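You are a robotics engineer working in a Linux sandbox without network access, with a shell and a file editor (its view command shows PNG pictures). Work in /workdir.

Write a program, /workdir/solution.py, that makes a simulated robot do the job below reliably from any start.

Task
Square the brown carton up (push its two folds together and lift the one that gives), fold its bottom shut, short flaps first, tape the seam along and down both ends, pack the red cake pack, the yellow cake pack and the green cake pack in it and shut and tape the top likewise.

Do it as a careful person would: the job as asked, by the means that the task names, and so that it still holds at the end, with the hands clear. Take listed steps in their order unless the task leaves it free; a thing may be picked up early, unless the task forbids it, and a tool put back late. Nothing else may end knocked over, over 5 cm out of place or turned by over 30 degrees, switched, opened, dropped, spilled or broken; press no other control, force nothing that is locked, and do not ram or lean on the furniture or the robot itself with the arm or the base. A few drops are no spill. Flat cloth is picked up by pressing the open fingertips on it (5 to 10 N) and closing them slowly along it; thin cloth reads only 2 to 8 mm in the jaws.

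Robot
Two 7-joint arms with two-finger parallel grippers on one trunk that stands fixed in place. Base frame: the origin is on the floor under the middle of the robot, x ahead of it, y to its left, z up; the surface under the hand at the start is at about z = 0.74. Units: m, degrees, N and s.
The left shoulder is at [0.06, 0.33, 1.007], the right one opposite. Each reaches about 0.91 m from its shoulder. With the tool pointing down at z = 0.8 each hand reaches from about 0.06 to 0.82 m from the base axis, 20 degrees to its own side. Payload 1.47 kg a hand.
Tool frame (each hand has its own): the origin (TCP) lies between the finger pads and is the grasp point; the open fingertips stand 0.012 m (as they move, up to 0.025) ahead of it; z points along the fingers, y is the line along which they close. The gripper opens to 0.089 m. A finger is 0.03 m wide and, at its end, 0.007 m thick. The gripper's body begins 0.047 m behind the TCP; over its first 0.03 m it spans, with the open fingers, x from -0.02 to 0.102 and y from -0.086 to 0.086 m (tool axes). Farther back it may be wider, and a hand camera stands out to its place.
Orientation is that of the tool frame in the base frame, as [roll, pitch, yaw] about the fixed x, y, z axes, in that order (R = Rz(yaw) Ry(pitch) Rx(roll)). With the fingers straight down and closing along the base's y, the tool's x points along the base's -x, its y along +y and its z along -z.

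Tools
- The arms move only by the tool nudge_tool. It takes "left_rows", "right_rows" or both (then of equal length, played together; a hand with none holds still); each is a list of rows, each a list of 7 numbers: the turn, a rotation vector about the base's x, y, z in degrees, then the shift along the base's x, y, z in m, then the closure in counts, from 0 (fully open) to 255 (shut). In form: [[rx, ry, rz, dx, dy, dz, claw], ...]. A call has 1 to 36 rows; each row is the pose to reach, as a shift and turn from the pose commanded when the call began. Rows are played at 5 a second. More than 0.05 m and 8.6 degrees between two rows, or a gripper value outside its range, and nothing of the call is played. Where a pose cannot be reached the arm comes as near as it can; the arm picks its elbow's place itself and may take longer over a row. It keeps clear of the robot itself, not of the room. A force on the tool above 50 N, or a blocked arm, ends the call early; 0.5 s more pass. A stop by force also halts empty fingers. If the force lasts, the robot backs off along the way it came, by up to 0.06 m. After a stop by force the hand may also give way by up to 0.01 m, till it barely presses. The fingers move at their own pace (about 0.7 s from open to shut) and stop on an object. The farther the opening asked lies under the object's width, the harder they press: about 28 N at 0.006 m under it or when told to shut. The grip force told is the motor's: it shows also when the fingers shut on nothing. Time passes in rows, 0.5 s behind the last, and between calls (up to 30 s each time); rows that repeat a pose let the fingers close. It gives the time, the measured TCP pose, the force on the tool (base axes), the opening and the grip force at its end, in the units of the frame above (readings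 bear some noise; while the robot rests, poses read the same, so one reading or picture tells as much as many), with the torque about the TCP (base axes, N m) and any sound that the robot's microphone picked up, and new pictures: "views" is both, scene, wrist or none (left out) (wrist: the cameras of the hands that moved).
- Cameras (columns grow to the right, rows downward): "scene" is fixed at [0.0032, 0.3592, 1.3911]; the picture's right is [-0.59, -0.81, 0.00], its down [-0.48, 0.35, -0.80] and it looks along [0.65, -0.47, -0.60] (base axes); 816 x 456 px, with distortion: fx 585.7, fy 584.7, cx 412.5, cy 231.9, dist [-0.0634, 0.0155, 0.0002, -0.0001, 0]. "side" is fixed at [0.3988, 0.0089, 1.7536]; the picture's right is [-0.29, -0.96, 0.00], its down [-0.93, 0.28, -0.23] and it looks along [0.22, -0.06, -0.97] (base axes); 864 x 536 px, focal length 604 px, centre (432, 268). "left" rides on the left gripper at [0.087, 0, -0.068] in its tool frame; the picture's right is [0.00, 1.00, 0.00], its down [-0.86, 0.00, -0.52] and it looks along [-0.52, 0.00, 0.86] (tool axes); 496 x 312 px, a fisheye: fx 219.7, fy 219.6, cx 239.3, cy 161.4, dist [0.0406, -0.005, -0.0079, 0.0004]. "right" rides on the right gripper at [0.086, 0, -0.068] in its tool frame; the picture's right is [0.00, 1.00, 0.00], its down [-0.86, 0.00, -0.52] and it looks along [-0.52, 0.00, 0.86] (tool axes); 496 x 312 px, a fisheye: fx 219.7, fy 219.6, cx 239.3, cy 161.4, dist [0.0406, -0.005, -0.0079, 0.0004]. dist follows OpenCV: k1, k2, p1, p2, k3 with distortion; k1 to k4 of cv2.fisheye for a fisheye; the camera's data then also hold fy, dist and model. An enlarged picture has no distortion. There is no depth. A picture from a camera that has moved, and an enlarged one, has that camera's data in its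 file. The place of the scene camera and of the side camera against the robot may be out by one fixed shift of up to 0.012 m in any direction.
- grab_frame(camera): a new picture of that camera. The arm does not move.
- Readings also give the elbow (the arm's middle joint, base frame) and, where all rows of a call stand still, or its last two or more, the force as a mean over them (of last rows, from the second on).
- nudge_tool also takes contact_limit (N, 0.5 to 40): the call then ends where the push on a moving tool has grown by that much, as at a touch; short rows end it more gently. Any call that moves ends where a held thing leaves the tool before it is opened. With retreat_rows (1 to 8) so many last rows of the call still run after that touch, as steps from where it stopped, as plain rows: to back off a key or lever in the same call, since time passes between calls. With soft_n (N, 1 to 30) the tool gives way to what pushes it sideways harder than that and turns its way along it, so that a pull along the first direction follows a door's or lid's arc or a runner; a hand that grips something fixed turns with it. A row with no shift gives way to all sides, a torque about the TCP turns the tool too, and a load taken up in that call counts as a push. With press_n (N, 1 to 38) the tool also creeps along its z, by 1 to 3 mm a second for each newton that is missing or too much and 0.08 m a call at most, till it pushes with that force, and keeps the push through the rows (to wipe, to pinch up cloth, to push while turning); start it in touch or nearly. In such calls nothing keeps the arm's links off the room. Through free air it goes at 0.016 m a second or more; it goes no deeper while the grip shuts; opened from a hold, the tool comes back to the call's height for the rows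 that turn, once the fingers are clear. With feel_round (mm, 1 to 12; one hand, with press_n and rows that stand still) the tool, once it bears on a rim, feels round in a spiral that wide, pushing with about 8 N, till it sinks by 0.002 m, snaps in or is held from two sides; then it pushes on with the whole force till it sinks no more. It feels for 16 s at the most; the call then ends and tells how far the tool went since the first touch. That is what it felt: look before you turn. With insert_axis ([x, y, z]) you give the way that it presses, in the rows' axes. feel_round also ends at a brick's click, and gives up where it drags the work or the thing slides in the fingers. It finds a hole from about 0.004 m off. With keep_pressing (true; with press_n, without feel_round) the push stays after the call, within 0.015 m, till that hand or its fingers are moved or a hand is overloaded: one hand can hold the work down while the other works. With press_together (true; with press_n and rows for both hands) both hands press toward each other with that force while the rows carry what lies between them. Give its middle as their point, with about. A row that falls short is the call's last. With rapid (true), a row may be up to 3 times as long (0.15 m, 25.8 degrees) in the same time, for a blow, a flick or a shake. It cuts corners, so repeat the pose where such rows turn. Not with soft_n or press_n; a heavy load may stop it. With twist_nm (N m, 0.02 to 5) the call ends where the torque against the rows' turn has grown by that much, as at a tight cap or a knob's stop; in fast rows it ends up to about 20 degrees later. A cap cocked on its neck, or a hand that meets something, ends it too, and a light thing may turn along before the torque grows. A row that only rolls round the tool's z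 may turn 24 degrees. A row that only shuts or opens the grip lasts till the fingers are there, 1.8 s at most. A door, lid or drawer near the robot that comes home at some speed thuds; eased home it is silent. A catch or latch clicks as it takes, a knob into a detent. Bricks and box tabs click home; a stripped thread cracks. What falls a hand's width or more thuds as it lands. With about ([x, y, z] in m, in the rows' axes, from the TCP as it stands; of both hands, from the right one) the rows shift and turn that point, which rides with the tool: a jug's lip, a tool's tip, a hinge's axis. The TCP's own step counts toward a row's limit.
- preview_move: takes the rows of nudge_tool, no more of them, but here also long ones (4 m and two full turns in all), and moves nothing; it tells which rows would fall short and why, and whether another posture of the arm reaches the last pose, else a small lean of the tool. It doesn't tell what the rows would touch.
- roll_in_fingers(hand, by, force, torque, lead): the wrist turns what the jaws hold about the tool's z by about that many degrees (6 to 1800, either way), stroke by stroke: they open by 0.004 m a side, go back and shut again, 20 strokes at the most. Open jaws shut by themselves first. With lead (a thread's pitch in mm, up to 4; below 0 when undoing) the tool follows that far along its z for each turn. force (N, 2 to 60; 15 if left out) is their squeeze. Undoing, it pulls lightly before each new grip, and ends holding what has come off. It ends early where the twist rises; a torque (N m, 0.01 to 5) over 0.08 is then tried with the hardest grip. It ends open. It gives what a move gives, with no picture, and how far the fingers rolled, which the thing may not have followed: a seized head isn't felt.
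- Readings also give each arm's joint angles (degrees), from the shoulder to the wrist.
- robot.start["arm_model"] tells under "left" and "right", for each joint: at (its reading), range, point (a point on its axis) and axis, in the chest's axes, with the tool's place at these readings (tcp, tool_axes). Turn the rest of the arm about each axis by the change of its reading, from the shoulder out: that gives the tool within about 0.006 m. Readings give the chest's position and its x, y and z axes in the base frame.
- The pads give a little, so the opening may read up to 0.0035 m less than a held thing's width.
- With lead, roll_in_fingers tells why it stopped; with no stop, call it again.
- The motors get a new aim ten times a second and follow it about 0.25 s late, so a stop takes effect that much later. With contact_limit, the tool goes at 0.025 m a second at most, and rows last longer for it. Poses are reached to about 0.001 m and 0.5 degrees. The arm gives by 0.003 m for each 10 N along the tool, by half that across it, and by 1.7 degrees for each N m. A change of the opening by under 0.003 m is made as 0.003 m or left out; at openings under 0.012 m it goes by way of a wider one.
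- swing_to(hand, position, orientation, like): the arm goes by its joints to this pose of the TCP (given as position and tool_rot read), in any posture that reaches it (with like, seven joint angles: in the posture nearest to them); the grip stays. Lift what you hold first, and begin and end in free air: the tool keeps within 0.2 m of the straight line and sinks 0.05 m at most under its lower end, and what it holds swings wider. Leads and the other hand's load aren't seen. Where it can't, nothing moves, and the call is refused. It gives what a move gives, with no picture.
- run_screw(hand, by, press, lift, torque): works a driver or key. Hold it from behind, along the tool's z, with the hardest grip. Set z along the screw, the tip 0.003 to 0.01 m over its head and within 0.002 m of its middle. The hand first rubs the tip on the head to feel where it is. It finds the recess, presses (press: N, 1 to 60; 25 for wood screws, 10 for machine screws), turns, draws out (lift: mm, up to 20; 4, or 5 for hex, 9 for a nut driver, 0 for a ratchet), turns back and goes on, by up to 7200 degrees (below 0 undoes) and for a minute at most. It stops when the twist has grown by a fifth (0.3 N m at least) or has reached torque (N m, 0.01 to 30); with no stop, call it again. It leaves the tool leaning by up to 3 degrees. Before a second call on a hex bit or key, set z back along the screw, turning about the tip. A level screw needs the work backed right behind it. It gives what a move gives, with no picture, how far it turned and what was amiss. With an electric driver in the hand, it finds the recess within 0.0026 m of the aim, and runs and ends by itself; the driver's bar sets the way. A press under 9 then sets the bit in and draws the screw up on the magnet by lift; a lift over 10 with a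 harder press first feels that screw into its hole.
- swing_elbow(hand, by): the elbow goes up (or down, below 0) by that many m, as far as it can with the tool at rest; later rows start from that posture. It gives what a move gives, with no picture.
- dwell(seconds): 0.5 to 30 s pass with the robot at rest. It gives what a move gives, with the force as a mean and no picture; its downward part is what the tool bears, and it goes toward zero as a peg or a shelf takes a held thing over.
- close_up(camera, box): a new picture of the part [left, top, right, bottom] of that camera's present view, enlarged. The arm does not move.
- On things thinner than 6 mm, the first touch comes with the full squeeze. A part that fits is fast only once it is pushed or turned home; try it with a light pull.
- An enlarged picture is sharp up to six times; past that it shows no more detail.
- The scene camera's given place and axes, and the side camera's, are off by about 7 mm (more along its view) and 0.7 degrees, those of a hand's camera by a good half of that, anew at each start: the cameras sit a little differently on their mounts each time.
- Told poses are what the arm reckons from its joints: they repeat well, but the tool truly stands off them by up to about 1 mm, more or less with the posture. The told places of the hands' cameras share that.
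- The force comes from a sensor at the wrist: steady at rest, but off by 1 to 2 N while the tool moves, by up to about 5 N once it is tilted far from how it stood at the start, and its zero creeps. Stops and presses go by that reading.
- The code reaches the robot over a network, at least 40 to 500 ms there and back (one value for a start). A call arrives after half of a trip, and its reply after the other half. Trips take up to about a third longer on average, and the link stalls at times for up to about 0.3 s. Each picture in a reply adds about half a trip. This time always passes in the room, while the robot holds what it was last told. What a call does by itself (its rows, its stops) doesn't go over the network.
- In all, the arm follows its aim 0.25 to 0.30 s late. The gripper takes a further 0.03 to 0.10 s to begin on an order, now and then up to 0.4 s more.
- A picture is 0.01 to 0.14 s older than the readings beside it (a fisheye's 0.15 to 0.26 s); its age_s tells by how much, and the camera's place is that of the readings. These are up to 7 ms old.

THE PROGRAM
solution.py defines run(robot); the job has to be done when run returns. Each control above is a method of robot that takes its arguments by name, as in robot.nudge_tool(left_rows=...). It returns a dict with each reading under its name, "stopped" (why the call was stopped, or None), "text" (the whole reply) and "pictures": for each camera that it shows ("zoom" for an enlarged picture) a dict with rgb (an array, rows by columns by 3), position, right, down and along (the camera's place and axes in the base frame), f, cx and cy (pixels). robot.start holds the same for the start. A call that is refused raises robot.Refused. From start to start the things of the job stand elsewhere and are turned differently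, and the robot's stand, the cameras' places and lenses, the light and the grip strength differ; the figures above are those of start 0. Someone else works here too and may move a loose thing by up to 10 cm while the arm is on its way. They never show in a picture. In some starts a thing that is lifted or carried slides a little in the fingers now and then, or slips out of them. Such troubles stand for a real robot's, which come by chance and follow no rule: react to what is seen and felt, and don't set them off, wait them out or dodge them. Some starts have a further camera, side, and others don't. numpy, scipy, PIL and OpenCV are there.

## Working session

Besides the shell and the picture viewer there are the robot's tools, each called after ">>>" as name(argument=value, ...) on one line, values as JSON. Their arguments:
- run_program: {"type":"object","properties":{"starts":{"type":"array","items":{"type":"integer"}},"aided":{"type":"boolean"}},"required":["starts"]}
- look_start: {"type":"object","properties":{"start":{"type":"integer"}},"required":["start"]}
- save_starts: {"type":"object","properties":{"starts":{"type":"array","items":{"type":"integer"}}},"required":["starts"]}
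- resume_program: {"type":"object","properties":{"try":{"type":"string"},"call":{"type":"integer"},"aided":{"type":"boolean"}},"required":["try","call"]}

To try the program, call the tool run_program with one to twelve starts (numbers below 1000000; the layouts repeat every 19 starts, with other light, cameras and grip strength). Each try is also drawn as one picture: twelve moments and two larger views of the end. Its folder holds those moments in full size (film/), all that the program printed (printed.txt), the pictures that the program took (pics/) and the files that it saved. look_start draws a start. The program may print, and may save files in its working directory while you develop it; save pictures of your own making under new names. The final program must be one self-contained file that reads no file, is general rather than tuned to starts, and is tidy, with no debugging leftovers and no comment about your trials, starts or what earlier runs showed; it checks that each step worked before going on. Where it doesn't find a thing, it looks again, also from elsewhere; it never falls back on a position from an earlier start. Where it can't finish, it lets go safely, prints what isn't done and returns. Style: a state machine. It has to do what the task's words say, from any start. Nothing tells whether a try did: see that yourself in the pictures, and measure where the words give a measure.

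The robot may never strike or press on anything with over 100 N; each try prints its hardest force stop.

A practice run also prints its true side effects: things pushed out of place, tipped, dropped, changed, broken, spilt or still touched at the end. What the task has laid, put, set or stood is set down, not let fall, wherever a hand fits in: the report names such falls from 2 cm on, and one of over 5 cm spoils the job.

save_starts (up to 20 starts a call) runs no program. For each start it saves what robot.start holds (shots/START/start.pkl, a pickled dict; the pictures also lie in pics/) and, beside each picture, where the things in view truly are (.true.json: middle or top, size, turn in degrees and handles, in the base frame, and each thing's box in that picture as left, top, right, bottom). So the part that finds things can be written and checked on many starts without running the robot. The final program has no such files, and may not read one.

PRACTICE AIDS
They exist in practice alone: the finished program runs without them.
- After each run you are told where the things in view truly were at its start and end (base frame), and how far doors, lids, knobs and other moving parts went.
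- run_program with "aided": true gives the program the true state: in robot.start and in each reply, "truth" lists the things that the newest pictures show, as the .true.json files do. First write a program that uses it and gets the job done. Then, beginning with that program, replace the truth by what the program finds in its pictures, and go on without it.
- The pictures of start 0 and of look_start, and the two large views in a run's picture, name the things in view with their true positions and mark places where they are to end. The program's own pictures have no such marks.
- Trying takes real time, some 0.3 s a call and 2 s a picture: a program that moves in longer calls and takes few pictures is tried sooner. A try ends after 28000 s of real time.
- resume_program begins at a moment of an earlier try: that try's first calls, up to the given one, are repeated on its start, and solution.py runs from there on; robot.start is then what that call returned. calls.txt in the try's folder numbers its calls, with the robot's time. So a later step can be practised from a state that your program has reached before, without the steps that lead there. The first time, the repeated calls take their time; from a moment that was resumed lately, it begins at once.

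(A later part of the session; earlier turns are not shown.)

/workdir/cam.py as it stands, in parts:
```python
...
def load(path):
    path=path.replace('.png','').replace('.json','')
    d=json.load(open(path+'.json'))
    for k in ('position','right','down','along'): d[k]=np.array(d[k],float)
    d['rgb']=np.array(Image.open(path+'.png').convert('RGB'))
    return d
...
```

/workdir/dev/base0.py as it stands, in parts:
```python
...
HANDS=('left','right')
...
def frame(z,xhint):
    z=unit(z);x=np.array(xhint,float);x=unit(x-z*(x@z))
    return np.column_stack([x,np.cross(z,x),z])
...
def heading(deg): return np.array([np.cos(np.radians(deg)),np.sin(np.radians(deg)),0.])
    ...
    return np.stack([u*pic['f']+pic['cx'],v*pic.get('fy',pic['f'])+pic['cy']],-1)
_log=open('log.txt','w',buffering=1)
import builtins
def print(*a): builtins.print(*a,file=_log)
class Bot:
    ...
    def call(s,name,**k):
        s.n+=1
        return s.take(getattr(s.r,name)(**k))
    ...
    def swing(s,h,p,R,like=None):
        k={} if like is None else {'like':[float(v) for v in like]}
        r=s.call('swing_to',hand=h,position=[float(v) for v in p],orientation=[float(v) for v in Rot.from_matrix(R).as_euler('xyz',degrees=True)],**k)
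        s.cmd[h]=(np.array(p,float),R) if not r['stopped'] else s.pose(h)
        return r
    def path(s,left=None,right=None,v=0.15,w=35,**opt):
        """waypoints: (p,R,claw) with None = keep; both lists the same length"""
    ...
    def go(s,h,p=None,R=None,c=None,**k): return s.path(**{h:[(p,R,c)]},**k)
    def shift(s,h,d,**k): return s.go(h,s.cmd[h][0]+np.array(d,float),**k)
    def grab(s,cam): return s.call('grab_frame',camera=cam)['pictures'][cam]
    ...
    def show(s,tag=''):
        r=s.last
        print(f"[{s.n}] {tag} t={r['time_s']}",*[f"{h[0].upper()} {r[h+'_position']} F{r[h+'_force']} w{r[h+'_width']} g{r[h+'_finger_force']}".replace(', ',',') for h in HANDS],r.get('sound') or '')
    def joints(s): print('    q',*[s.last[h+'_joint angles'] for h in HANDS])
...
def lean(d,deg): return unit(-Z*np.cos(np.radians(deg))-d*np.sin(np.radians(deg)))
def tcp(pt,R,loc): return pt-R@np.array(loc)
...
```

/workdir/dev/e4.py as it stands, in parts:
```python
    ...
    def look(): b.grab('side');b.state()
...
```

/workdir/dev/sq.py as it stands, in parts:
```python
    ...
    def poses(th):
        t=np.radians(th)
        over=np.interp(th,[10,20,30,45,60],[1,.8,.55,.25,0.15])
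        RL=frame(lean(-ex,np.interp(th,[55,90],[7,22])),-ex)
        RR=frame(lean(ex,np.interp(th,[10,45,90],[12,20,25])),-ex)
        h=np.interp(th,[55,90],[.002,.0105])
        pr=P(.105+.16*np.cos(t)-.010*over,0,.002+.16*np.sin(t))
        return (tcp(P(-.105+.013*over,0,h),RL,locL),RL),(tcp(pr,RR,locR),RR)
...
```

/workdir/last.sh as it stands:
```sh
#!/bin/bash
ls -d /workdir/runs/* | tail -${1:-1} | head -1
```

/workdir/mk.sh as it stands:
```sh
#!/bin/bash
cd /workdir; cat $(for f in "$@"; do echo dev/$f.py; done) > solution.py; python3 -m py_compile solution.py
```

View /workdir/v/a.png

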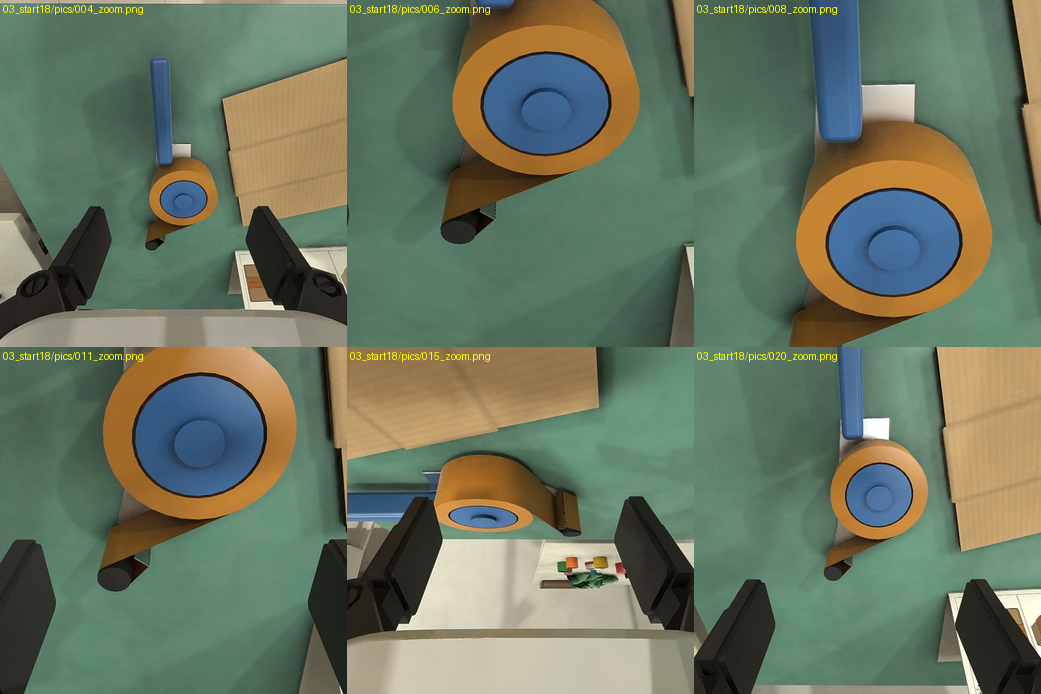

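```bash
cd /workdir; python3 - <<'E'
import pickle,numpy as np
s=pickle.load(open('shots/0/start.pkl','rb'))
print([k for k in s])
m=s['arm_model']
for h in m:
    print(h, type(m[h]), m[h] if not isinstance(m[h],dict) else list(m[h]))
    if isinstance(m[h],dict):
        for k,v in m[h].items(): print('  ',k,v)
for i in range(19):
    s=pickle.load(open(f'shots/{i}/start.pkl','rb'));print(i,s['chest position'],s['left_joint angles'],s['right_joint angles'])
E
grep -h -i -o "blue tape gun[^}]*}" runs/00[2-3]*/printed.txt | head -3
```

```text
['stopped', 'text', 'time_s', 'left_position', 'left_tool_rot', 'left_force', 'left_torque', 'left_width', 'left_finger_force', 'left_joint angles', 'left_elbow', 'right_position', 'right_tool_rot', 'right_force', 'right_torque', 'right_width', 'right_finger_force', 'right_joint angles', 'right_elbow', 'chest position', 'chest axes', 'pictures', 'arm_model']
left <class 'dict'> ['at', 'range', 'point', 'axis', 'slides', 'tcp', 'tool_axes']
   at [105.64, -29.66, -76.3, 115.69, -29.92, 74.36, -139.89]
   range [[-175.0, 175.0], [-116.0, 118.0], [-175.0, 175.0], [-3.0, 181.0], [-175.0, 175.0], [-95.0, 178.0], [-175.0, 175.0]]
   point [[0.06, 0.33, 0.0], [0.06, 0.33, 0.0], [0.0991, 0.4696, 0.2546], [0.1453, 0.4455, 0.2608], [0.436, 0.2505, 0.2326], [0.436, 0.2505, 0.2326], [0.4939, 0.2015, 0.1355]]
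   axis [[0.0, 0.0, -1.0], [0.963, -0.2696, 0.0], [-0.1334, -0.4765, -0.869], [0.4558, 0.7491, -0.4807], [-0.7352, 0.6213, 0.271], [0.6453, 0.764, -0.0007], [0.0016, -0.0003, 1.0]]
   slides [False, False, False, False, False, False, False]
   tcp [0.4937, 0.2015, -0.0143]
   tool_axes [[-1.0, 0.0013, 0.0016], [0.0013, 1.0, 0.0003], [-0.0016, 0.0003, -1.0]]
right <class 'dict'> ['at', 'range', 'point', 'axis', 'slides', 'tcp', 'tool_axes']
   at [80.32, -32.34, -47.17, 121.86, -23.36, 82.08, -138.5]
   range [[-175.0, 175.0], [-116.0, 118.0], [-175.0, 175.0], [-3.0, 181.0], [-175.0, 175.0], [-95.0, 178.0], [-175.0, 175.0]]
   point [[0.06, -0.33, 0.0], [0.06, -0.33, 0.0], [0.0336, -0.4845, 0.2476], [0.0767, -0.4613, 0.2666], [0.3589, -0.2537, 0.2902], [0.3589, -0.2537, 0.2902], [0.4161, -0.2034, 0.1932]]
   axis [[0.0, 0.0, 1.0], [-0.9858, 0.1682, 0.0], [-0.09, -0.5273, 0.8449], [-0.566, 0.7251, 0.3923], [0.7435, 0.6545, -0.1371], [-0.6608, 0.7505, -0.0005], [0.0009, 0.0001, -1.0]]
   slides [False, False, False, False, False, False, False]
   tcp [0.4162, -0.2034, 0.0434]
   tool_axes [[-1.0, 0.0024, -0.0009], [0.0024, 1.0, 0.0001], [0.0009, 0.0001, -1.0]]
0 [0.0001, -0.0002, 1.0069] [105.6, -29.7, -76.3, 115.7, -29.9, 74.4, -139.9] [80.3, -32.3, -47.2, 121.9, -23.4, 82.1, -138.5]
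1 [0.0001, -0.0001, 1.0071] [100.5, -38.2, -80.4, 106.7, -38.0, 82.6, -151.7] [83.2, -18.8, -49.3, 114.8, -14.6, 78.2, -141.5]
2 [0.0001, 0.0001, 1.0071] [72.2, -32.2, -58.9, 121.6, -27.9, 78.0, -156.0] [36.5, -7.0, -7.0, 110.3, -0.9, 76.5, -150.3]
3 [-0.0, -0.0, 1.0069] [39.9, -8.8, -12.4, 122.8, -2.1, 65.9, -151.4] [77.9, -36.5, -46.0, 125.6, -25.6, 82.4, -138.3]
4 [-0.0001, 0.0, 1.0071] [90.8, -28.0, -65.9, 117.9, -26.2, 75.9, -145.5] [81.0, -29.2, -48.8, 123.5, -22.1, 77.6, -139.0]
5 [-0.0001, -0.0, 1.0068] [37.9, -11.2, -23.1, 126.3, -4.9, 64.1, -162.6] [30.5, -4.5, 0.2, 108.7, 0.0, 75.8, -149.4]
6 [-0.0, -0.0, 1.007] [40.9, -11.7, -13.6, 113.5, -2.7, 77.8, -151.8] [-54.1, 40.7, 83.6, 91.5, -40.7, 84.6, -148.0]
7 [-0.0001, -0.0, 1.007] [73.7, -25.7, -62.4, 117.1, -23.5, 76.7, -160.3] [83.4, -17.4, -49.4, 112.9, -13.4, 79.0, -142.1]
8 [0.0, -0.0, 1.007] [42.1, -13.9, -3.9, 115.8, -1.0, 78.0, -141.6] [81.4, -30.5, -47.5, 119.9, -22.2, 82.3, -138.8]
9 [0.0001, -0.0, 1.0071] [38.5, -18.6, -14.9, 119.7, -4.8, 78.3, -154.6] [60.0, -25.5, -22.1, 120.9, -9.4, 83.1, -139.0]
10 [0.0, -0.0001, 1.007] [40.2, -10.2, -12.6, 118.3, -2.3, 71.6, -151.2] [77.9, -18.9, -56.5, 125.4, -16.8, 66.2, -149.9]
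11 [0.0, -0.0001, 1.007] [42.3, -15.3, -4.7, 113.8, -1.3, 81.4, -142.2] [76.4, -37.6, -43.5, 122.5, -25.0, 87.1, -139.1]
12 [-0.0001, -0.0001, 1.007] [48.1, -10.8, -19.4, 113.3, -3.7, 77.0, -150.2] [76.9, -38.4, -45.8, 127.5, -26.7, 82.3, -138.1]
13 [-0.0, -0.0001, 1.0069] [39.5, -11.6, -13.4, 124.4, -2.9, 66.9, -152.5] [-85.0, 32.2, 99.9, 115.1, -33.1, 74.0, -153.0]
14 [0.0001, -0.0, 1.0071] [36.2, -26.2, -16.6, 127.3, -7.4, 77.9, -157.1] [83.3, -16.8, -51.2, 120.1, -13.8, 71.2, -142.1]
15 [-0.0, 0.0001, 1.007] [14.3, 0.2, 4.3, 113.6, 0.0, 66.1, -161.4] [77.6, -36.2, -45.0, 123.5, -24.9, 84.4, -138.6]
16 [0.0001, 0.0, 1.007] [39.2, -16.1, -14.7, 122.6, -4.3, 73.2, -153.8] [48.0, -18.9, -11.1, 117.3, -3.6, 81.3, -141.9]
17 [0.0, 0.0, 1.0071] [63.9, -40.9, -35.9, 125.4, -22.7, 89.7, -144.6] [61.2, -23.8, -22.7, 120.5, -9.0, 81.7, -138.4]
18 [0.0001, 0.0001, 1.0072] [27.2, -5.6, 2.4, 114.5, 0.2, 71.1, -150.5] [71.9, -22.0, -58.1, 119.5, -19.4, 73.4, -158.6]
```

```bash
cd /workdir; cat > dev/kin.py <<'E'
class Arm:
    """Batch kinematics of one arm in the base frame; angles in degrees."""
    def __init__(s,start,h):
        m=start['arm_model'][h];A=np.array(start['chest axes'],float).T;o=np.array(start['chest position'],float)
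        s.at=np.array(m['at'],float);s.lo,s.hi=np.array(m['range'],float).T
        s.pt=np.array(m['point'])@A.T+o;s.ax=np.array(m['axis'])@A.T;s.ax/=np.linalg.norm(s.ax,axis=1)[:,None]
        s.p0=A@m['tcp']+o;s.R0=Rot.from_matrix(A@np.array(m['tool_axes'],float).T).as_matrix()
        s.K=np.array([np.cross(np.eye(3),a) for a in s.ax]);s.K2=s.K@s.K
    def fk(s,q):
        q=np.radians(np.atleast_2d(q)-s.at);n=len(q)
        R=np.tile(np.eye(3),(n,1,1));t=np.zeros((n,3));pts=np.empty((n,7,3));axs=np.empty((n,7,3))
        for i in range(7):
            pts[:,i]=R@s.pt[i]+t;axs[:,i]=R@s.ax[i]
            R=R@(np.eye(3)+np.sin(q[:,i,None,None])*s.K[i]+(1-np.cos(q[:,i,None,None]))*s.K2[i])
            t=pts[:,i]-R@s.pt[i]
        return R@s.p0+t,R@s.R0,pts,axs
    def ik(s,p,R,q,steps=40,margin=3):
        q=np.array(np.atleast_2d(q),float)
        for k in range(steps+1):
            pp,RR,pts,axs=s.fk(q)
            e=np.hstack([p-pp,.25*Rot.from_matrix(R@RR.transpose(0,2,1)).as_rotvec()])
            err=np.linalg.norm(e,axis=1)
            if k==steps or err.max()<2e-4: break
            J=np.concatenate([np.cross(axs,pp[:,None]-pts),.25*axs],2).transpose(0,2,1)
            free=np.ones_like(q)
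            for _ in range(2):
                Jf=J*free[:,None,:]
                d=(Jf.transpose(0,2,1)@np.linalg.solve(Jf@Jf.transpose(0,2,1)+(1e-5+.05*err**2)[:,None,None]*np.eye(6),e[...,None]))[...,0]
                free=free*~(((q<=s.lo+margin)&(d<0))|((q>=s.hi-margin)&(d>0)))
            d*=np.minimum(1,.5/np.maximum(np.abs(d).max(1),1e-9))[:,None]
            q=np.clip(q+np.degrees(d),s.lo+margin,s.hi-margin)
        return q,err
    def postures(s,p,R,n=150,seed=0):
        q,err=s.ik(p,R,np.random.default_rng(seed).uniform(s.lo,s.hi,(n,7))*[1,.7,1,.9,1,.8,1],60)
        return q[err<1e-3]
    def follow(s,poses,q):
        """track poses from postures q: worst error, least joint margin, all postures"""
        Q=[];E=0
        for p,R in poses:
            q,err=s.ik(p,R,q,8);Q.append(q);E=np.maximum(E,err)
        Q=np.array(Q)
        return E,np.minimum(Q-s.lo,s.hi-Q).min((0,2)),Q
E
cat > dev/t0.py <<'E'
import pickle,sys,numpy as np
from scipy.spatial.transform import Rotation as Rot
src=open('/workdir/dev/base0.py').read().replace("_log=open('log.txt','w',buffering=1)","_log=sys.stdout")
exec(src);exec(open('/workdir/dev/kin.py').read())
np.set_printoptions(precision=3,suppress=True,linewidth=170)
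S=pickle.load(open('/workdir/shots/0/start.pkl','rb'))
A={h:Arm(S,h) for h in HANDS}
E
python3 - <<'E'
exec(open('/workdir/dev/t0.py').read())
import time
S2=pickle.load(open('/workdir/shots/13/start.pkl','rb'))
for h in HANDS:
    p,R,pts,_=A[h].fk(S2[h+'_joint angles']);print(p,S2[h+'_position'],Rot.from_matrix(R[0]).as_euler('xyz',degrees=True),S2[h+'_tool_rot'],pts[0,3],S2[h+'_elbow'])
t=time.time();q=A['right'].postures(np.array([.5,-.2,.95]),frame([0,1,0],Z));print(time.time()-t,len(q))
e=A['right'].fk(q)[2][:,3];o=np.argsort(-e[:,2]);print(np.hstack([q,e])[o][::5].round(2))
E
grep -h -i "blue tape gun" runs/003*/pics/*.json shots/*/pics/*.true.json | head -3 | cut -c1-300
```

```text
[[0.437 0.153 0.994]] [0.4367, 0.1536, 0.9942] [-179.984    0.016  179.982] [-180.0, 0.0, -180.0] [0.061 0.345 1.304] [0.0609, 0.3452, 1.304]
[[ 0.521 -0.32   0.981]] [0.5209, -0.3197, 0.981] [-179.997   -0.02   179.845] [180.0, 0.0, 179.9] [ 0.125 -0.474  1.26 ] [0.1241, -0.4741, 1.26]
0.04906964302062988 88
[[ -17.55   22.78    1.38  123.68   76.03   98.48 -147.42    0.21   -0.38    1.26]
 [ 171.8   -23.06  171.19  123.51   78.09  101.75 -148.06    0.22   -0.36    1.26]
 [-151.11  -33.66  129.15  123.06   89.48  120.16 -149.82    0.25   -0.27    1.23]
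 [-144.92  -38.83  121.31  123.1    93.32  125.99 -149.68    0.25   -0.25    1.22]
 [  41.86   48.06  -68.23  123.39  100.23  135.45 -148.51    0.26   -0.21    1.19]
 [ -19.97   51.57    7.56  100.84 -106.23  -92.     28.34    0.31   -0.41    1.15]
 [ -29.43   53.55   19.44  100.03 -112.84  -85.23   31.42    0.3    -0.45    1.14]
 [ -36.42   56.29   28.64   99.19 -118.66  -79.97   34.72    0.29   -0.47    1.13]
 [ -44.85   61.65   40.78   97.77 -127.84  -73.06   40.76    0.28   -0.5     1.11]
 [ 130.68  -65.9  -131.89   96.72 -134.54  -69.05   45.63    0.27   -0.52    1.09]
 [ -59.25   83.79   72.03   93.39 -163.41  -59.52   68.73    0.25   -0.56    1.02]
 [ -60.2    87.41   76.35   93.05 -169.53  -58.74   73.84    0.25   -0.56    1.01]
 [ -61.6    98.96   89.77   92.99  170.89  -58.62   90.28    0.24   -0.56    0.96]
 [ 118.5  -103.19  -85.41   93.34  163.95  -59.44   96.07    0.24   -0.56    0.94]
 [ 119.61 -111.19  -76.23   94.46  151.43  -62.17  106.38    0.24   -0.55    0.91]
 [  90.03 -112.82  -93.83  129.14  -28.98   52.98  -75.71    0.11   -0.6     0.89]
 [  54.39  113.76  -84.43  126.8  -130.41  159.29  -61.24    0.26   -0.14    0.88]
 [  54.45  114.96  -84.72  126.55 -128.43  158.41  -59.95    0.26   -0.15    0.88]]
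{"time_s": 0.0, "things": [{"name": "brown carton", "centre": [0.495, -0.132, 0.742], "size": [0.21, 0.091, 0.004], "yaw": -22.0, "tilt": 0, "foot_top_z": [0.74, 0.743], "box": [78, 63, 132, 164]}, {"name": "red cake pack", "centre": [0.407, 0.19, 0.759], "size": [0.135, 0.056, 0.038], "yaw": 179.0,
{"time_s": 0.0, "things": [{"name": "brown carton", "centre": [0.495, -0.132, 0.742], "size": [0.21, 0.091, 0.004], "yaw": -22.0, "tilt": 0, "foot_top_z": [0.74, 0.743]}, {"name": "red cake pack", "centre": [0.407, 0.19, 0.759], "size": [0.135, 0.056, 0.038], "yaw": 179.0, "tilt": 0, "foot_top_z": [
{"time_s": 0.0, "things": [{"name": "brown carton", "centre": [0.495, -0.132, 0.742], "size": [0.21, 0.091, 0.004], "yaw": -22.0, "tilt": 0, "foot_top_z": [0.74, 0.743], "box": [417, 242, 494, 281]}, {"name": "red cake pack", "centre": [0.407, 0.19, 0.759], "size": [0.135, 0.056, 0.038], "yaw": 179.
```

```bash
cd /workdir; cat >> dev/base0.py <<'E'
def _best(s,h,poses,pref=None,n=200):
    """posture at poses[0] that can follow all poses"""
    a=s.arm[h];q=a.postures(*poses[0],n)
    if not len(q): print('no posture');return None
    E,M,Q=a.follow(poses,q)
    pts=a.fk(Q.reshape(-1,7))[2].reshape(len(poses),-1,7,3)
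    low=np.minimum(pts[:,:,3,2].min(0)-.1,pts[:,:,5,2].min(0))
    now=np.array(s.last[h+'_joint angles'])
    sc=-1e4*np.maximum(E-.001,0)+np.minimum(M,25)+200*np.minimum(low,1.0)+30*pts[:,:,3,2].min(0)-.03*np.abs(q-now).max(1)
    i=np.argmax(sc);print('  best',h,q[i].round(0),'err',E[i].round(4),'margin',M[i].round(0),'elbow z',pts[:,i,3,2].min().round(2),'wrist z',pts[:,i,5,2].min().round(2))
    return q[i]
Bot.best=_best
def arms(b): b.arm={h:Arm(b.r.start if 'arm_model' in b.r.start else MODEL,h) for h in HANDS}
E
python3 - <<'E'
import pickle
s=pickle.load(open('/workdir/shots/0/start.pkl','rb'))
open('/workdir/dev/kin.py','a').write('MODEL='+repr({k:s[k] for k in ('arm_model','chest position','chest axes')})+'\n')
E
cat > dev/e11.py <<'E'
def run(robot):
    b=Bot(robot);arms(b);b.claw={'left':140,'right':140}
    ex=heading(-116);ey=np.cross(Z,ex);o=np.array([.583,-.170,.74])
    P=lambda x,y,z:o+x*ex+y*ey+z*Z
    def pose(a,back=0,r=.06):
        t=np.radians(a);ps=np.radians(np.interp(a,[0,45,90,135,170],[50,35,5,-15,-35]))
        d=(np.cos(ps)*ey+np.sin(ps)*ex)*np.cos(.26)-Z*np.sin(.26)
        R=frame(d,-np.cos(ps)*ex+np.sin(ps)*ey)
        n=np.array([-np.cos(t),-np.sin(t)]);u=np.array([np.sin(t),-np.cos(t)])
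        dd=np.array([np.sin(ps),np.cos(ps)]);side=np.array([-np.cos(ps),np.sin(ps)])
        off=.0015+.015*abs(side@n)
        q=np.array([-.110,-.0417])+r*u+off*n
        return tcp(P(q[0],q[1],.06),R,[0,0,.0245+back]),R,255
    seq=[pose(-10,.08)]+[pose(a) for a in range(-10,166,10)]
    q=b.best('left',[x[:2] for x in seq])
    p,R,_=pose(-10,.08)
    b.swing('left',p+Z*.12,R,q);b.go('left',p,R,255);b.joints();b.look('left')
    for top in (45,90,135,165):
        b.path(left=[pose(a) for a in list(range(-10,top-20,15))+[top-20]],v=.1);b.show('%d'%(top-20));b.look('left')
        b.path(left=[pose(top-10),pose(top),pose(top)],v=.1);b.show('%d'%top);b.look('left')
        b.path(left=[pose(a) for a in range(top-15,-11,-15)]+[pose(-10)],v=.15);b.show('back');b.look('left')
        b.call('dwell',seconds=8);b.look('left')
    b.grab('scene')
    b.shift('right',Z*.004,v=.02);b.show();b.look('left')
    b.shift('right',Z*.05,v=.03);b.show();b.look('left');b.look('scene')
    b.call('dwell',seconds=8);b.look('left')
E
./mk.sh base0 kin e11
```

```text
(no output)
```

>>> resume_program(try="015_start0", call=17, aided=true)

```text
start 0: the program ran to its end; ended at 141 s after 43 calls; force stops 0; side effects: none; picture: runs/016_start0/film.png
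truly, at the start (base frame, m): brown carton middle [0.583, -0.168, 0.742], turned -117.0 degrees; red cake pack middle [0.583, 0.136, 0.759], turned -107.0 degrees; brown carton inside top [0.547, -0.15, 0.823], turned -117.0 degrees; yellow cake pack middle [0.624, 0.28, 0.759], turned -2.0 degrees; green cake pack middle [0.728, 0.133, 0.759], turned 178.0 degrees; brown carton back bottom flap middle [0.433, -0.271, 0.751], turned to 0.0 degrees (shut 90.0, open 0.0); brown carton right bottom flap middle [0.425, -0.295, 0.745], turned to -0.0 degrees (shut 90.0, open 0.0); brown carton front bottom flap middle [0.506, -0.128, 0.742], turned to 0.0 degrees (shut 90.0, open 0.0); brown carton back wall middle [0.51, -0.31, 0.751], turned to 178.0 degrees (shut 90.0, open 0.0); brown carton left bottom flap middle [0.521, -0.108, 0.748], turned to 0.0 degrees (shut 90.0, open 0.0); brown carton left wall middle [0.594, -0.145, 0.748], turned to 2.0 degrees (shut 90.0, open 0.0); brown carton back top flap middle [0.587, -0.349, 0.751], turned to 0.0 degrees (shut 90.0, open 0.0); brown carton front top flap middle [0.66, -0.207, 0.742], turned to 0.0 degrees (shut 90.0, open 0.0); brown carton left top flap middle [0.668, -0.183, 0.748], turned to 0.0 degrees (shut 90.0, open 0.0)
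truly, at the end (base frame, m): brown carton middle [0.578, -0.307, 0.742], turned -134.0 degrees; red cake pack middle [0.596, 0.14, 0.759], turned -100.0 degrees; brown carton inside top [0.549, -0.28, 0.824], turned -134.0 degrees; yellow cake pack middle [0.642, 0.255, 0.759], turned 1.0 degrees; green cake pack middle [0.728, 0.133, 0.759], turned 178.0 degrees; brown carton back bottom flap middle [0.475, -0.29, 0.895], turned to -0.2 degrees (shut 90.0, open 0.0); brown carton back wall middle [0.537, -0.35, 0.895], turned to 111.5 degrees (shut 90.0, open 0.0); brown carton back top flap middle [0.6, -0.409, 0.894], turned to 0.0 degrees (shut 90.0, open 0.0); brown carton left bottom flap middle [0.569, -0.198, 0.817], turned to 7.2 degrees (shut 90.0, open 0.0); brown carton left wall middle [0.631, -0.251, 0.819], turned to 68.5 degrees (shut 90.0, open 0.0); brown carton right bottom flap middle [0.424, -0.348, 0.818], turned to -0.0 degrees (shut 90.0, open 0.0); brown carton right wall middle [0.484, -0.405, 0.818], turned to 68.5 degrees (shut 90.0, open 0.0); brown carton left top flap middle [0.691, -0.308, 0.819], turned to 0.0 degrees (shut 90.0, open 0.0); brown carton front bottom flap middle [0.515, -0.247, 0.742], turned to -0.4 degrees (shut 90.0, open 0.0); brown carton right top flap middle [0.543, -0.462, 0.817], turned to 0.0 degrees (shut 90.0, open 0.0); brown carton front top flap middle [0.64, -0.367, 0.742], turned to 0.5 degrees (shut 90.0, open 0.0)
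truly, parts that move: brown carton back bottom flap turns from 90 (shut) to 0 (open) degrees: 0 at the start, -4.4 to 0 on the way, -0.2 at the end; brown carton right bottom flap turns from 90 (shut) to 0 (open) degrees: -0 at the start, -0 to -0 on the way, -0 at the end; brown carton front bottom flap turns from 90 (shut) to 0 (open) degrees: 0 at the start, -0.4 to 2.2 on the way, -0.4 at the end; brown carton back wall turns from 90 (shut) to 0 (open) degrees: 178 at the start, 63.2 to 178 on the way, 111.5 at the end; brown carton left bottom flap turns from 90 (shut) to 0 (open) degrees: 0 at the start, 0 to 20 on the way, 7.2 at the end; brown carton left wall turns from 90 (shut) to 0 (open) degrees: 2 at the start, 2 to 116.8 on the way, 68.5 at the end; brown carton back top flap turns from 90 (shut) to 0 (open) degrees: 0 at the start, 0 to 0 on the way, 0 at the end; brown carton front top flap turns from 90 (shut) to 0 (open) degrees: 0 at the start, 0 to 0.5 on the way, 0.5 at the end
```

```bash
cd /workdir; cat $(./last.sh)/log.txt | cut -c1-200
```

```text
  best left [-27.  59.  26. 112. -97. -53. 103.] err 0.0 margin 14.0 elbow z 0.99 wrist z 0.8
    q [-25.4, 59.1, 24.8, 112.3, -95.6, -54.5, 102.8] [40.7, -3.2, -41.7, 132.6, 31.1, 42.7, -86.3]
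    carton ([0.583, -0.17, 0.742], -116.0, 0, '*') bw=86.6 lw=93.4
  stopped: stopped in row 7 (left hand): the arm was blocked (forearm on something outside); the comm
[4] 25 t=64.7 L [0.5475,0.0043,0.8183] F[0.5,-0.4,1.0] w0.0 g21.9 R [0.5298,-0.2777,0.9201] F[0.3,-0.5,2.5] w0.0396 g0.0 
    carton ([0.583, -0.17, 0.742], -116.0, 0, '*') bw=86.5 lbf=1.5 lw=93.5
[6] 45 t=66.5 L [0.5241,-0.0462,0.8046] F[-0.1,3.1,0.8] w0.0 g22.5 R [0.5297,-0.279,0.919] F[0.9,-2.9,1.1] w0.0401 g0.9 
    carton ([0.573, -0.214, 0.745], -114.0, 2, '*') bbf=-4.3 bw=72.4 fbf=2.2 lbf=20.0 lw=107.6
[8] back t=68.1 L [0.5474,0.0163,0.8062] F[0.5,-0.1,0.8] w0.0 g21.7 R [0.5291,-0.2774,0.9194] F[0.0,-0.2,1.4] w0.0401 g0.1 
    carton ([0.571, -0.212, 0.742], -113.0, 0, '*') bbf=-1.2 bw=73.2 fbf=1.2 lbf=7.2 lw=106.8
    carton ([0.571, -0.212, 0.742], -113.0, 0, '*') bbf=-1.2 bw=73.2 fbf=1.2 lbf=7.2 lw=106.8
[12] 70 t=79.4 L [0.5315,-0.0762,0.8052] F[0.6,1.4,-0.9] w0.0 g22.1 R [0.5295,-0.2782,0.9195] F[0.3,-1.2,1.3] w0.0401 g0.1 
    carton ([0.575, -0.255, 0.742], -116.0, 0, '*') bbf=-3.8 bw=65.7 fbf=1.2 lbf=13.7 lw=114.3
[14] 90 t=80.8 L [0.5449,-0.0934,0.806] F[0.6,1.5,-1.0] w0.0 g22.3 R [0.5294,-0.2779,0.9195] F[0.1,-0.7,1.8] w0.0401 g0.1 
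    carton ([0.578, -0.276, 0.742], -121.0, 0, '*') bbf=-4.4 bw=63.2 fbf=1.2 lbf=13.5 lw=116.8 rw=116.8
[16] back t=83.6 L [0.5461,0.0156,0.806] F[0.5,-0.4,0.4] w0.0 g22.3 R [0.5295,-0.2775,0.9191] F[-0.3,-0.2,1.2] w0.0401 g0.2 
    carton ([0.576, -0.275, 0.742], -119.0, 0, '*') bbf=-1.4 bw=63.6 fbf=1.2 lbf=7.5 lw=116.4
    carton ([0.576, -0.275, 0.742], -119.0, 0, '*') bbf=-1.4 bw=63.6 fbf=1.2 lbf=7.4 lw=116.4
[20] 115 t=95.8 L [0.564,-0.1048,0.805] F[0.8,1.6,-1.1] w0.0 g22.0 R [0.5295,-0.278,0.9196] F[0.9,-0.7,2.8] w0.0396 g0.1 
    carton ([0.576, -0.294, 0.742], -126.0, 0, '*') bbf=-1.5 bw=64.0 fbf=1.1 lbf=7.8 lw=116.0 rw=116.0
[22] 135 t=97.2 L [0.5814,-0.1081,0.8062] F[0.5,0.6,0.4] w0.0 g21.9 R [0.5295,-0.2776,0.9194] F[1.2,-0.3,2.7] w0.0401 g0.5 
    carton ([0.577, -0.301, 0.743], -130.0, 1, '*') bbf=-1.4 bw=64.2 fbf=1.2 lbf=7.7 lw=115.8
[24] back t=100.6 L [0.5461,0.0155,0.8059] F[0.4,-0.4,0.6] w0.0 g22.0 R [0.5294,-0.2775,0.9192] F[0.7,0.3,2.2] w0.0401 g0.5 
    carton ([0.577, -0.301, 0.743], -130.0, 1, '*') bbf=-1.4 bw=64.1 fbf=1.2 lbf=7.5 lw=115.9 rw=115.9
    carton ([0.577, -0.301, 0.743], -130.0, 1, '*') bbf=-1.3 bw=64.1 fbf=1.2 lbf=7.5 lw=115.9 rw=115.9
[28] 145 t=113.5 L [0.5914,-0.1074,0.8059] F[0.3,0.9,0.5] w0.0 g22.3 R [0.5295,-0.2778,0.9194] F[0.6,-0.5,2.2] w0.0401 g0.6 
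    carton ([0.577, -0.305, 0.743], -132.0, 1, '*') bbf=-1.2 bw=64.2 fbf=1.2 lbf=7.2 lw=115.8
[30] 165 t=114.9 L [0.6076,-0.1038,0.8051] F[0.2,0.1,0.3] w0.0 g22.0 R [0.5294,-0.2776,0.9193] F[0.9,0.1,2.3] w0.0401 g0.6 
    carton ([0.577, -0.307, 0.743], -134.0, 1, '*') bbf=-1.2 bw=64.2 fbf=1.2 lbf=7.2 lw=115.8
[32] back t=119.3 L [0.5472,0.0157,0.8062] F[-0.2,-0.1,0.3] w0.0 g22.6 R [0.5294,-0.2777,0.9193] F[0.6,0.2,2.1] w0.0401 g0.5 
    carton ([0.577, -0.307, 0.743], -134.0, 1, '*') bbf=-1.3 bw=64.1 fbf=1.3 lbf=7.3 lw=115.9 rw=115.9
    carton ([0.577, -0.307, 0.743], -134.0, 1, '*') bbf=-1.2 bw=64.1 fbf=1.3 lbf=7.3 lw=115.9 rw=115.9
[37]  t=129.2 L [0.547,0.0157,0.806] F[-0.2,0.0,-0.1] w0.0 g21.6 R [0.5291,-0.2779,0.9225] F[0.2,-0.1,0.9] w0.0401 g0.0 
    carton ([0.577, -0.307, 0.742], -134.0, 0, '*') bbf=-0.9 bw=66.3 fbf=1.3 lbf=7.3 lw=113.7 rw=113.7
[39]  t=131.8 L [0.5471,0.0157,0.806] F[-0.1,-0.1,0.1] w0.0 g21.7 R [0.5289,-0.2781,0.9729] F[0.2,0.2,0.2] w0.0401 g0.0 
    carton ([0.578, -0.307, 0.742], -134.0, 0, '*') bw=111.5 lbf=7.2 lw=68.5 rw=68.5
    carton ([0.578, -0.307, 0.742], -134.0, 0, '*') bw=111.5 lbf=7.2 lw=68.5 rw=68.5
    carton ([0.578, -0.307, 0.742], -134.0, 0, '*') bw=111.5 lbf=7.2 lw=68.5 rw=68.5
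```

```bash
cd /workdir
cat > dev/lay.py <<'E'
import json,glob,numpy as np,cv2
def things(i):
    T={}
    for f in glob.glob(f'/workdir/shots/{i}/pics/*.true.json'):
        for t in json.load(open(f))['things']: T[t['name']]=t
    return T
if __name__=='__main__':
    s=260;W=int(1.3*s);H=int(1.0*s)
    M=np.full((4*H,5*W,3),255,np.uint8)
    for i in range(19):
        T=things(i);im=M[(i//5)*H:(i//5+1)*H,(i%5)*W:(i%5+1)*W]
        px=lambda p:(int((0.5-p[1])*s),int((1.1-p[0])*s))
        def rect(c,yaw,x0,x1,y0,y1,col):
            a=np.radians(yaw);ex=np.array([np.cos(a),np.sin(a)]);ey=np.array([-ex[1],ex[0]])
            cv2.polylines(im,[np.array([px(np.array(c[:2])+x*ex+y*ey) for x,y in((x0,y0),(x1,y0),(x1,y1),(x0,y1))])],True,col,1,cv2.LINE_AA)
        for x in (.2,.4,.6,.8,1.): cv2.line(im,px((x,.5)),px((x,-.8)),(230,230,230))
        for y in (.4,.2,0,-.2,-.4,-.6): cv2.line(im,px((.1,y)),px((1.1,y)),(230,230,230) if y else (180,180,180))
        for n,t in T.items():
            if n=='brown carton': rect(t['centre'],t['yaw'],-.105,.265,-.127,.127,(0,80,150));rect(t['centre'],t['yaw'],-.105,.105,-.127,.127,(0,80,150))
            elif 'carton' in n and 'leaf' not in n: continue
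            elif 'size' in t: rect(t['centre'],t['yaw'],-t['size'][0]/2,t['size'][0]/2,-t['size'][1]/2,t['size'][1]/2,(200,0,0) if 'gun' in n else (0,150,0) if 'pack' in n else (0,0,0))
        cv2.putText(im,str(i),(3,15),0,.5,(0,0,0));cv2.rectangle(im,(0,0),(W-1,H-1),(0,0,0))
    cv2.imwrite('/workdir/v/a.png',M)
    print({n for i in range(19) for n in things(i) if 'flap' not in n and 'wall' not in n})
E
python3 dev/lay.py
```

```text
{'brown carton', 'blue tape gun', 'brown carton inside', 'leaflet', 'red cake pack', 'green cake pack', 'yellow cake pack'}
```

View /workdir/v/a.png

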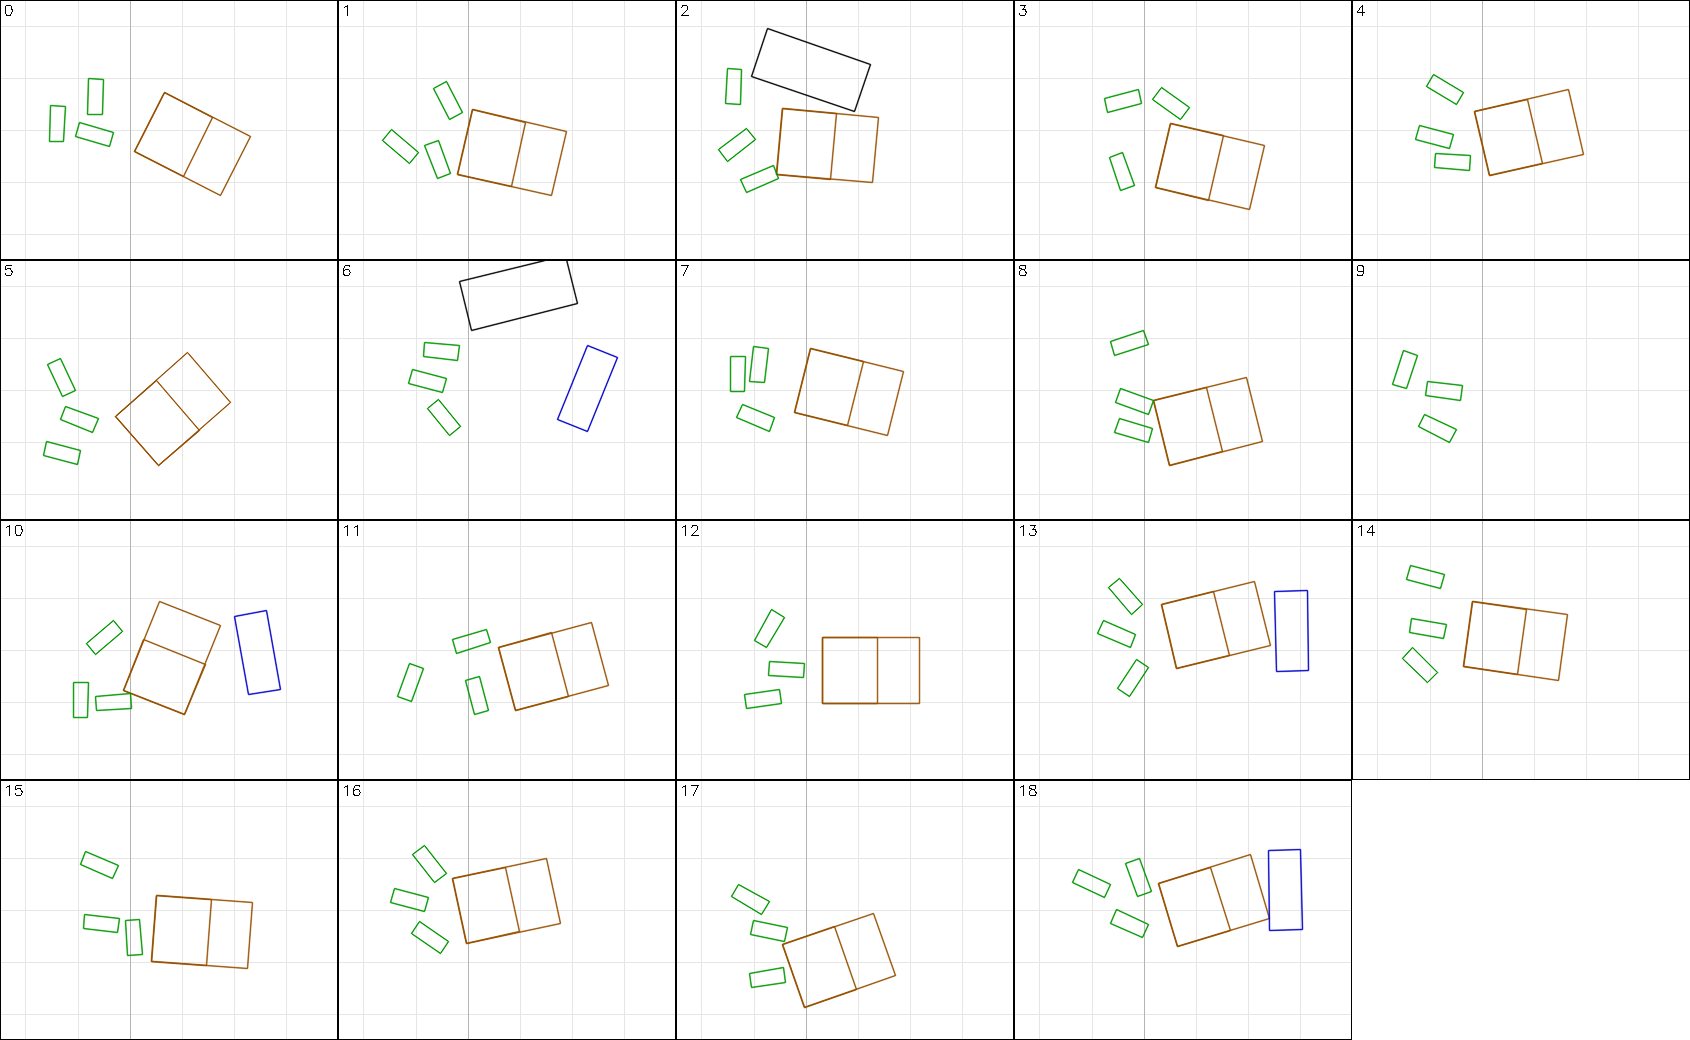

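```bash
cd /workdir; cat > dev/e12.py <<'E'
def run(robot):
    b=Bot(robot);arms(b);b.claw={'left':140,'right':140}
    ex=heading(-116);ey=np.cross(Z,ex);o=np.array([.583,-.170,.74])
    P=lambda x,y,z:o+x*ex+y*ey+z*Z
    RL=frame(lean(-ex,8),-ex)
    def L(th,d):
        t=np.radians(th)
        return tcp(P(-.02+(.16-d)*np.cos(t),0,.006+(.16-d)*np.sin(t)),RL,[.015,0,.0245]),RL
    b.path(left=[L(93,-.06),L(93,-.01)]);b.show()
    b.path(left=[L(93,.003),L(93,.003)],v=.02);b.show();b.look('scene')
    b.shift('right',Z*.01+ex*.01,v=.03);b.shift('right',Z*.08+ex*.1);b.show();b.look('right')
    for top in (130,140,150,160):
        b.path(left=[L(t,.003) for t in range(95,top+1,5)],v=.08);b.show(top);b.look('right')
        b.call('dwell',seconds=2);b.show()
        b.path(left=[L(t,.003) for t in range(top-5,94,-5)],v=.08);b.show('back');b.look('right')
        b.path(left=[L(95,-.03)],v=.03);b.look('right')
        b.call('dwell',seconds=10);b.look('right')
        th=b.truth['left wall']['now'] if 'left wall' in b.fresh else 180-b.truth['back wall']['now']
        if th>88 or th<60: break
        c=b.truth['brown carton'];ex=heading(c['yaw']);ey=np.cross(Z,ex);o=np.array([*c['centre'][:2],0.74])
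        b.path(left=[L(th,-.02)]);b.path(left=[L(th,.003)]+[L(t,.003) for t in np.linspace(th,95,6)],v=.03);b.show('again');b.look('right')
    b.call('dwell',seconds=30);b.look('right');b.look('scene')
E
./mk.sh base0 kin e12
```

```text
(no output)
```

>>> resume_program(try="015_start0", call=17, aided=true)

```text
start 0: the program ran to its end; ended at 115 s after 18 calls; force stops 0; side effects: none; picture: runs/017_start0/film.png
truly, at the start (base frame, m): brown carton middle [0.583, -0.168, 0.742], turned -117.0 degrees; red cake pack middle [0.583, 0.136, 0.759], turned -107.0 degrees; brown carton inside top [0.547, -0.15, 0.823], turned -117.0 degrees; yellow cake pack middle [0.624, 0.28, 0.759], turned -2.0 degrees; green cake pack middle [0.728, 0.133, 0.759], turned 178.0 degrees; brown carton back bottom flap middle [0.433, -0.271, 0.751], turned to 0.0 degrees (shut 90.0, open 0.0); brown carton right bottom flap middle [0.425, -0.295, 0.745], turned to -0.0 degrees (shut 90.0, open 0.0); brown carton front bottom flap middle [0.506, -0.128, 0.742], turned to 0.0 degrees (shut 90.0, open 0.0); brown carton back wall middle [0.51, -0.31, 0.751], turned to 178.0 degrees (shut 90.0, open 0.0); brown carton left bottom flap middle [0.521, -0.108, 0.748], turned to 0.0 degrees (shut 90.0, open 0.0); brown carton left wall middle [0.594, -0.145, 0.748], turned to 2.0 degrees (shut 90.0, open 0.0); brown carton back top flap middle [0.587, -0.349, 0.751], turned to 0.0 degrees (shut 90.0, open 0.0); brown carton front top flap middle [0.66, -0.207, 0.742], turned to 0.0 degrees (shut 90.0, open 0.0); brown carton left top flap middle [0.668, -0.183, 0.748], turned to 0.0 degrees (shut 90.0, open 0.0)
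truly, at the end (base frame, m): brown carton middle [0.606, -0.122, 0.742], turned -116.0 degrees; red cake pack middle [0.583, 0.136, 0.759], turned -107.0 degrees; brown carton inside top [0.571, -0.105, 0.823], turned -116.0 degrees; yellow cake pack middle [0.624, 0.28, 0.759], turned -2.0 degrees; green cake pack middle [0.728, 0.133, 0.759], turned 178.0 degrees; brown carton left wall middle [0.626, -0.082, 0.797], turned to 40.5 degrees (shut 90.0, open 0.0); brown carton left bottom flap middle [0.552, -0.045, 0.797], turned to 0.0 degrees (shut 90.0, open 0.0); brown carton left top flap middle [0.7, -0.118, 0.797], turned to 0.0 degrees (shut 90.0, open 0.0); brown carton back wall middle [0.552, -0.231, 0.85], turned to 139.5 degrees (shut 90.0, open 0.0); brown carton back bottom flap middle [0.475, -0.193, 0.85], turned to 0.0 degrees (shut 90.0, open 0.0); brown carton right wall middle [0.532, -0.272, 0.794], turned to 40.5 degrees (shut 90.0, open 0.0); brown carton back top flap middle [0.63, -0.27, 0.85], turned to 0.0 degrees (shut 90.0, open 0.0); brown carton right bottom flap middle [0.458, -0.236, 0.794], turned to -0.0 degrees (shut 90.0, open 0.0); brown carton right top flap middle [0.606, -0.309, 0.794], turned to -0.0 degrees (shut 90.0, open 0.0); brown carton front bottom flap middle [0.529, -0.084, 0.742], turned to 0.1 degrees (shut 90.0, open 0.0); brown carton front top flap middle [0.683, -0.161, 0.742], turned to 0.0 degrees (shut 90.0, open 0.0)
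truly, parts that move: brown carton back bottom flap turns from 90 (shut) to 0 (open) degrees: 0 at the start, 0 to 0 on the way, 0 at the end; brown carton right bottom flap turns from 90 (shut) to 0 (open) degrees: -0 at the start, -0 to -0 on the way, -0 at the end; brown carton front bottom flap turns from 90 (shut) to 0 (open) degrees: 0 at the start, 0 to 0.1 on the way, 0.1 at the end; brown carton back wall turns from 90 (shut) to 0 (open) degrees: 178 at the start, 86.5 to 178 on the way, 139.5 at the end; brown carton left bottom flap turns from 90 (shut) to 0 (open) degrees: 0 at the start, 0 to 0 on the way, 0 at the end; brown carton left wall turns from 90 (shut) to 0 (open) degrees: 2 at the start, 2 to 93.5 on the way, 40.5 at the end; brown carton back top flap turns from 90 (shut) to 0 (open) degrees: 0 at the start, 0 to 0 on the way, 0 at the end; brown carton front top flap turns from 90 (shut) to 0 (open) degrees: 0 at the start, 0 to 0 on the way, 0 at the end
```

```bash
cd /workdir; cat $(./last.sh)/log.txt | cut -c1-200
```

```text
  off left 0.0901
[1]  t=58.9 L [0.6266,-0.0781,0.9741] F[0.6,-0.2,0.2] w0.0403 g0.2 R [0.5288,-0.2771,0.9193] F[-1.2,0.4,12.0] w0.0408 g1.4 
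  off left 0.0899
[2]  t=60.6 L [0.6255,-0.0786,0.961] F[0.2,-0.2,0.3] w0.0403 g0.0 R [0.5289,-0.2769,0.9193] F[-1.6,0.5,12.6] w0.0408 g1.5 
    carton ([0.583, -0.17, 0.742], -116.0, 0, '*') bw=86.5 lw=93.5 rw=93.5
  off right 0.0082
[5]  t=63.7 L [0.6258,-0.0787,0.9608] F[0.2,-0.1,0.4] w0.0403 g0.0 R [0.4778,-0.3768,1.0024] F[0.4,0.2,0.3] w0.0401 g0.1 
    carton ([0.606, -0.122, 0.742], -116.0, 0, '*') bw=139.5 lw=40.5 rw=40.5
  off left 0.0902
[7] 130 t=66.1 L [0.667,0.0047,0.9245] F[0.2,-0.2,-0.1] w0.0403 g0.1 R [0.4781,-0.3765,1.002] F[0.6,0.1,0.1] w0.0401 g0.1 
    carton ([0.606, -0.122, 0.742], -116.0, 0, '*') bw=139.5 lw=40.5 rw=40.5
[9]  t=68.9 L [0.6668,0.0045,0.9246] F[0.0,-0.2,0.1] w0.0403 g0.1 R [0.4781,-0.3764,1.002] F[0.4,0.0,0.3] w0.0401 g0.1 
  off left 0.0898
[10] back t=70.9 L [0.6287,-0.0741,0.9606] F[0.1,0.1,0.2] w0.0403 g0.1 R [0.4781,-0.3764,1.002] F[0.4,0.0,0.2] w0.0401 g0.0 
    carton ([0.606, -0.122, 0.742], -116.0, 0, '*') bw=139.5 lw=40.5 rw=40.5
  off left 0.0869
    carton ([0.606, -0.122, 0.742], -116.0, 0, '*') bw=139.5 lw=40.5 rw=40.5
    carton ([0.606, -0.122, 0.742], -116.0, 0, '*') bw=139.5 lw=40.5 rw=40.5
    carton ([0.606, -0.122, 0.742], -116.0, 0, '*') bw=139.5 lw=40.5 rw=40.5
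    carton ([0.606, -0.122, 0.742], -116.0, 0, '*') bw=139.5 lw=40.5 rw=40.5
```

```bash
cd /workdir; sed -i "s/    b.path(left=\[L(93,-.06),L(93,-.01)\]);b.show()/    b.swing('left',*L(93,-.06));b.path(left=[L(93,-.01)]);b.show()/" dev/e12.py; ./mk.sh base0 kin e12
```

```text
(no output)
```

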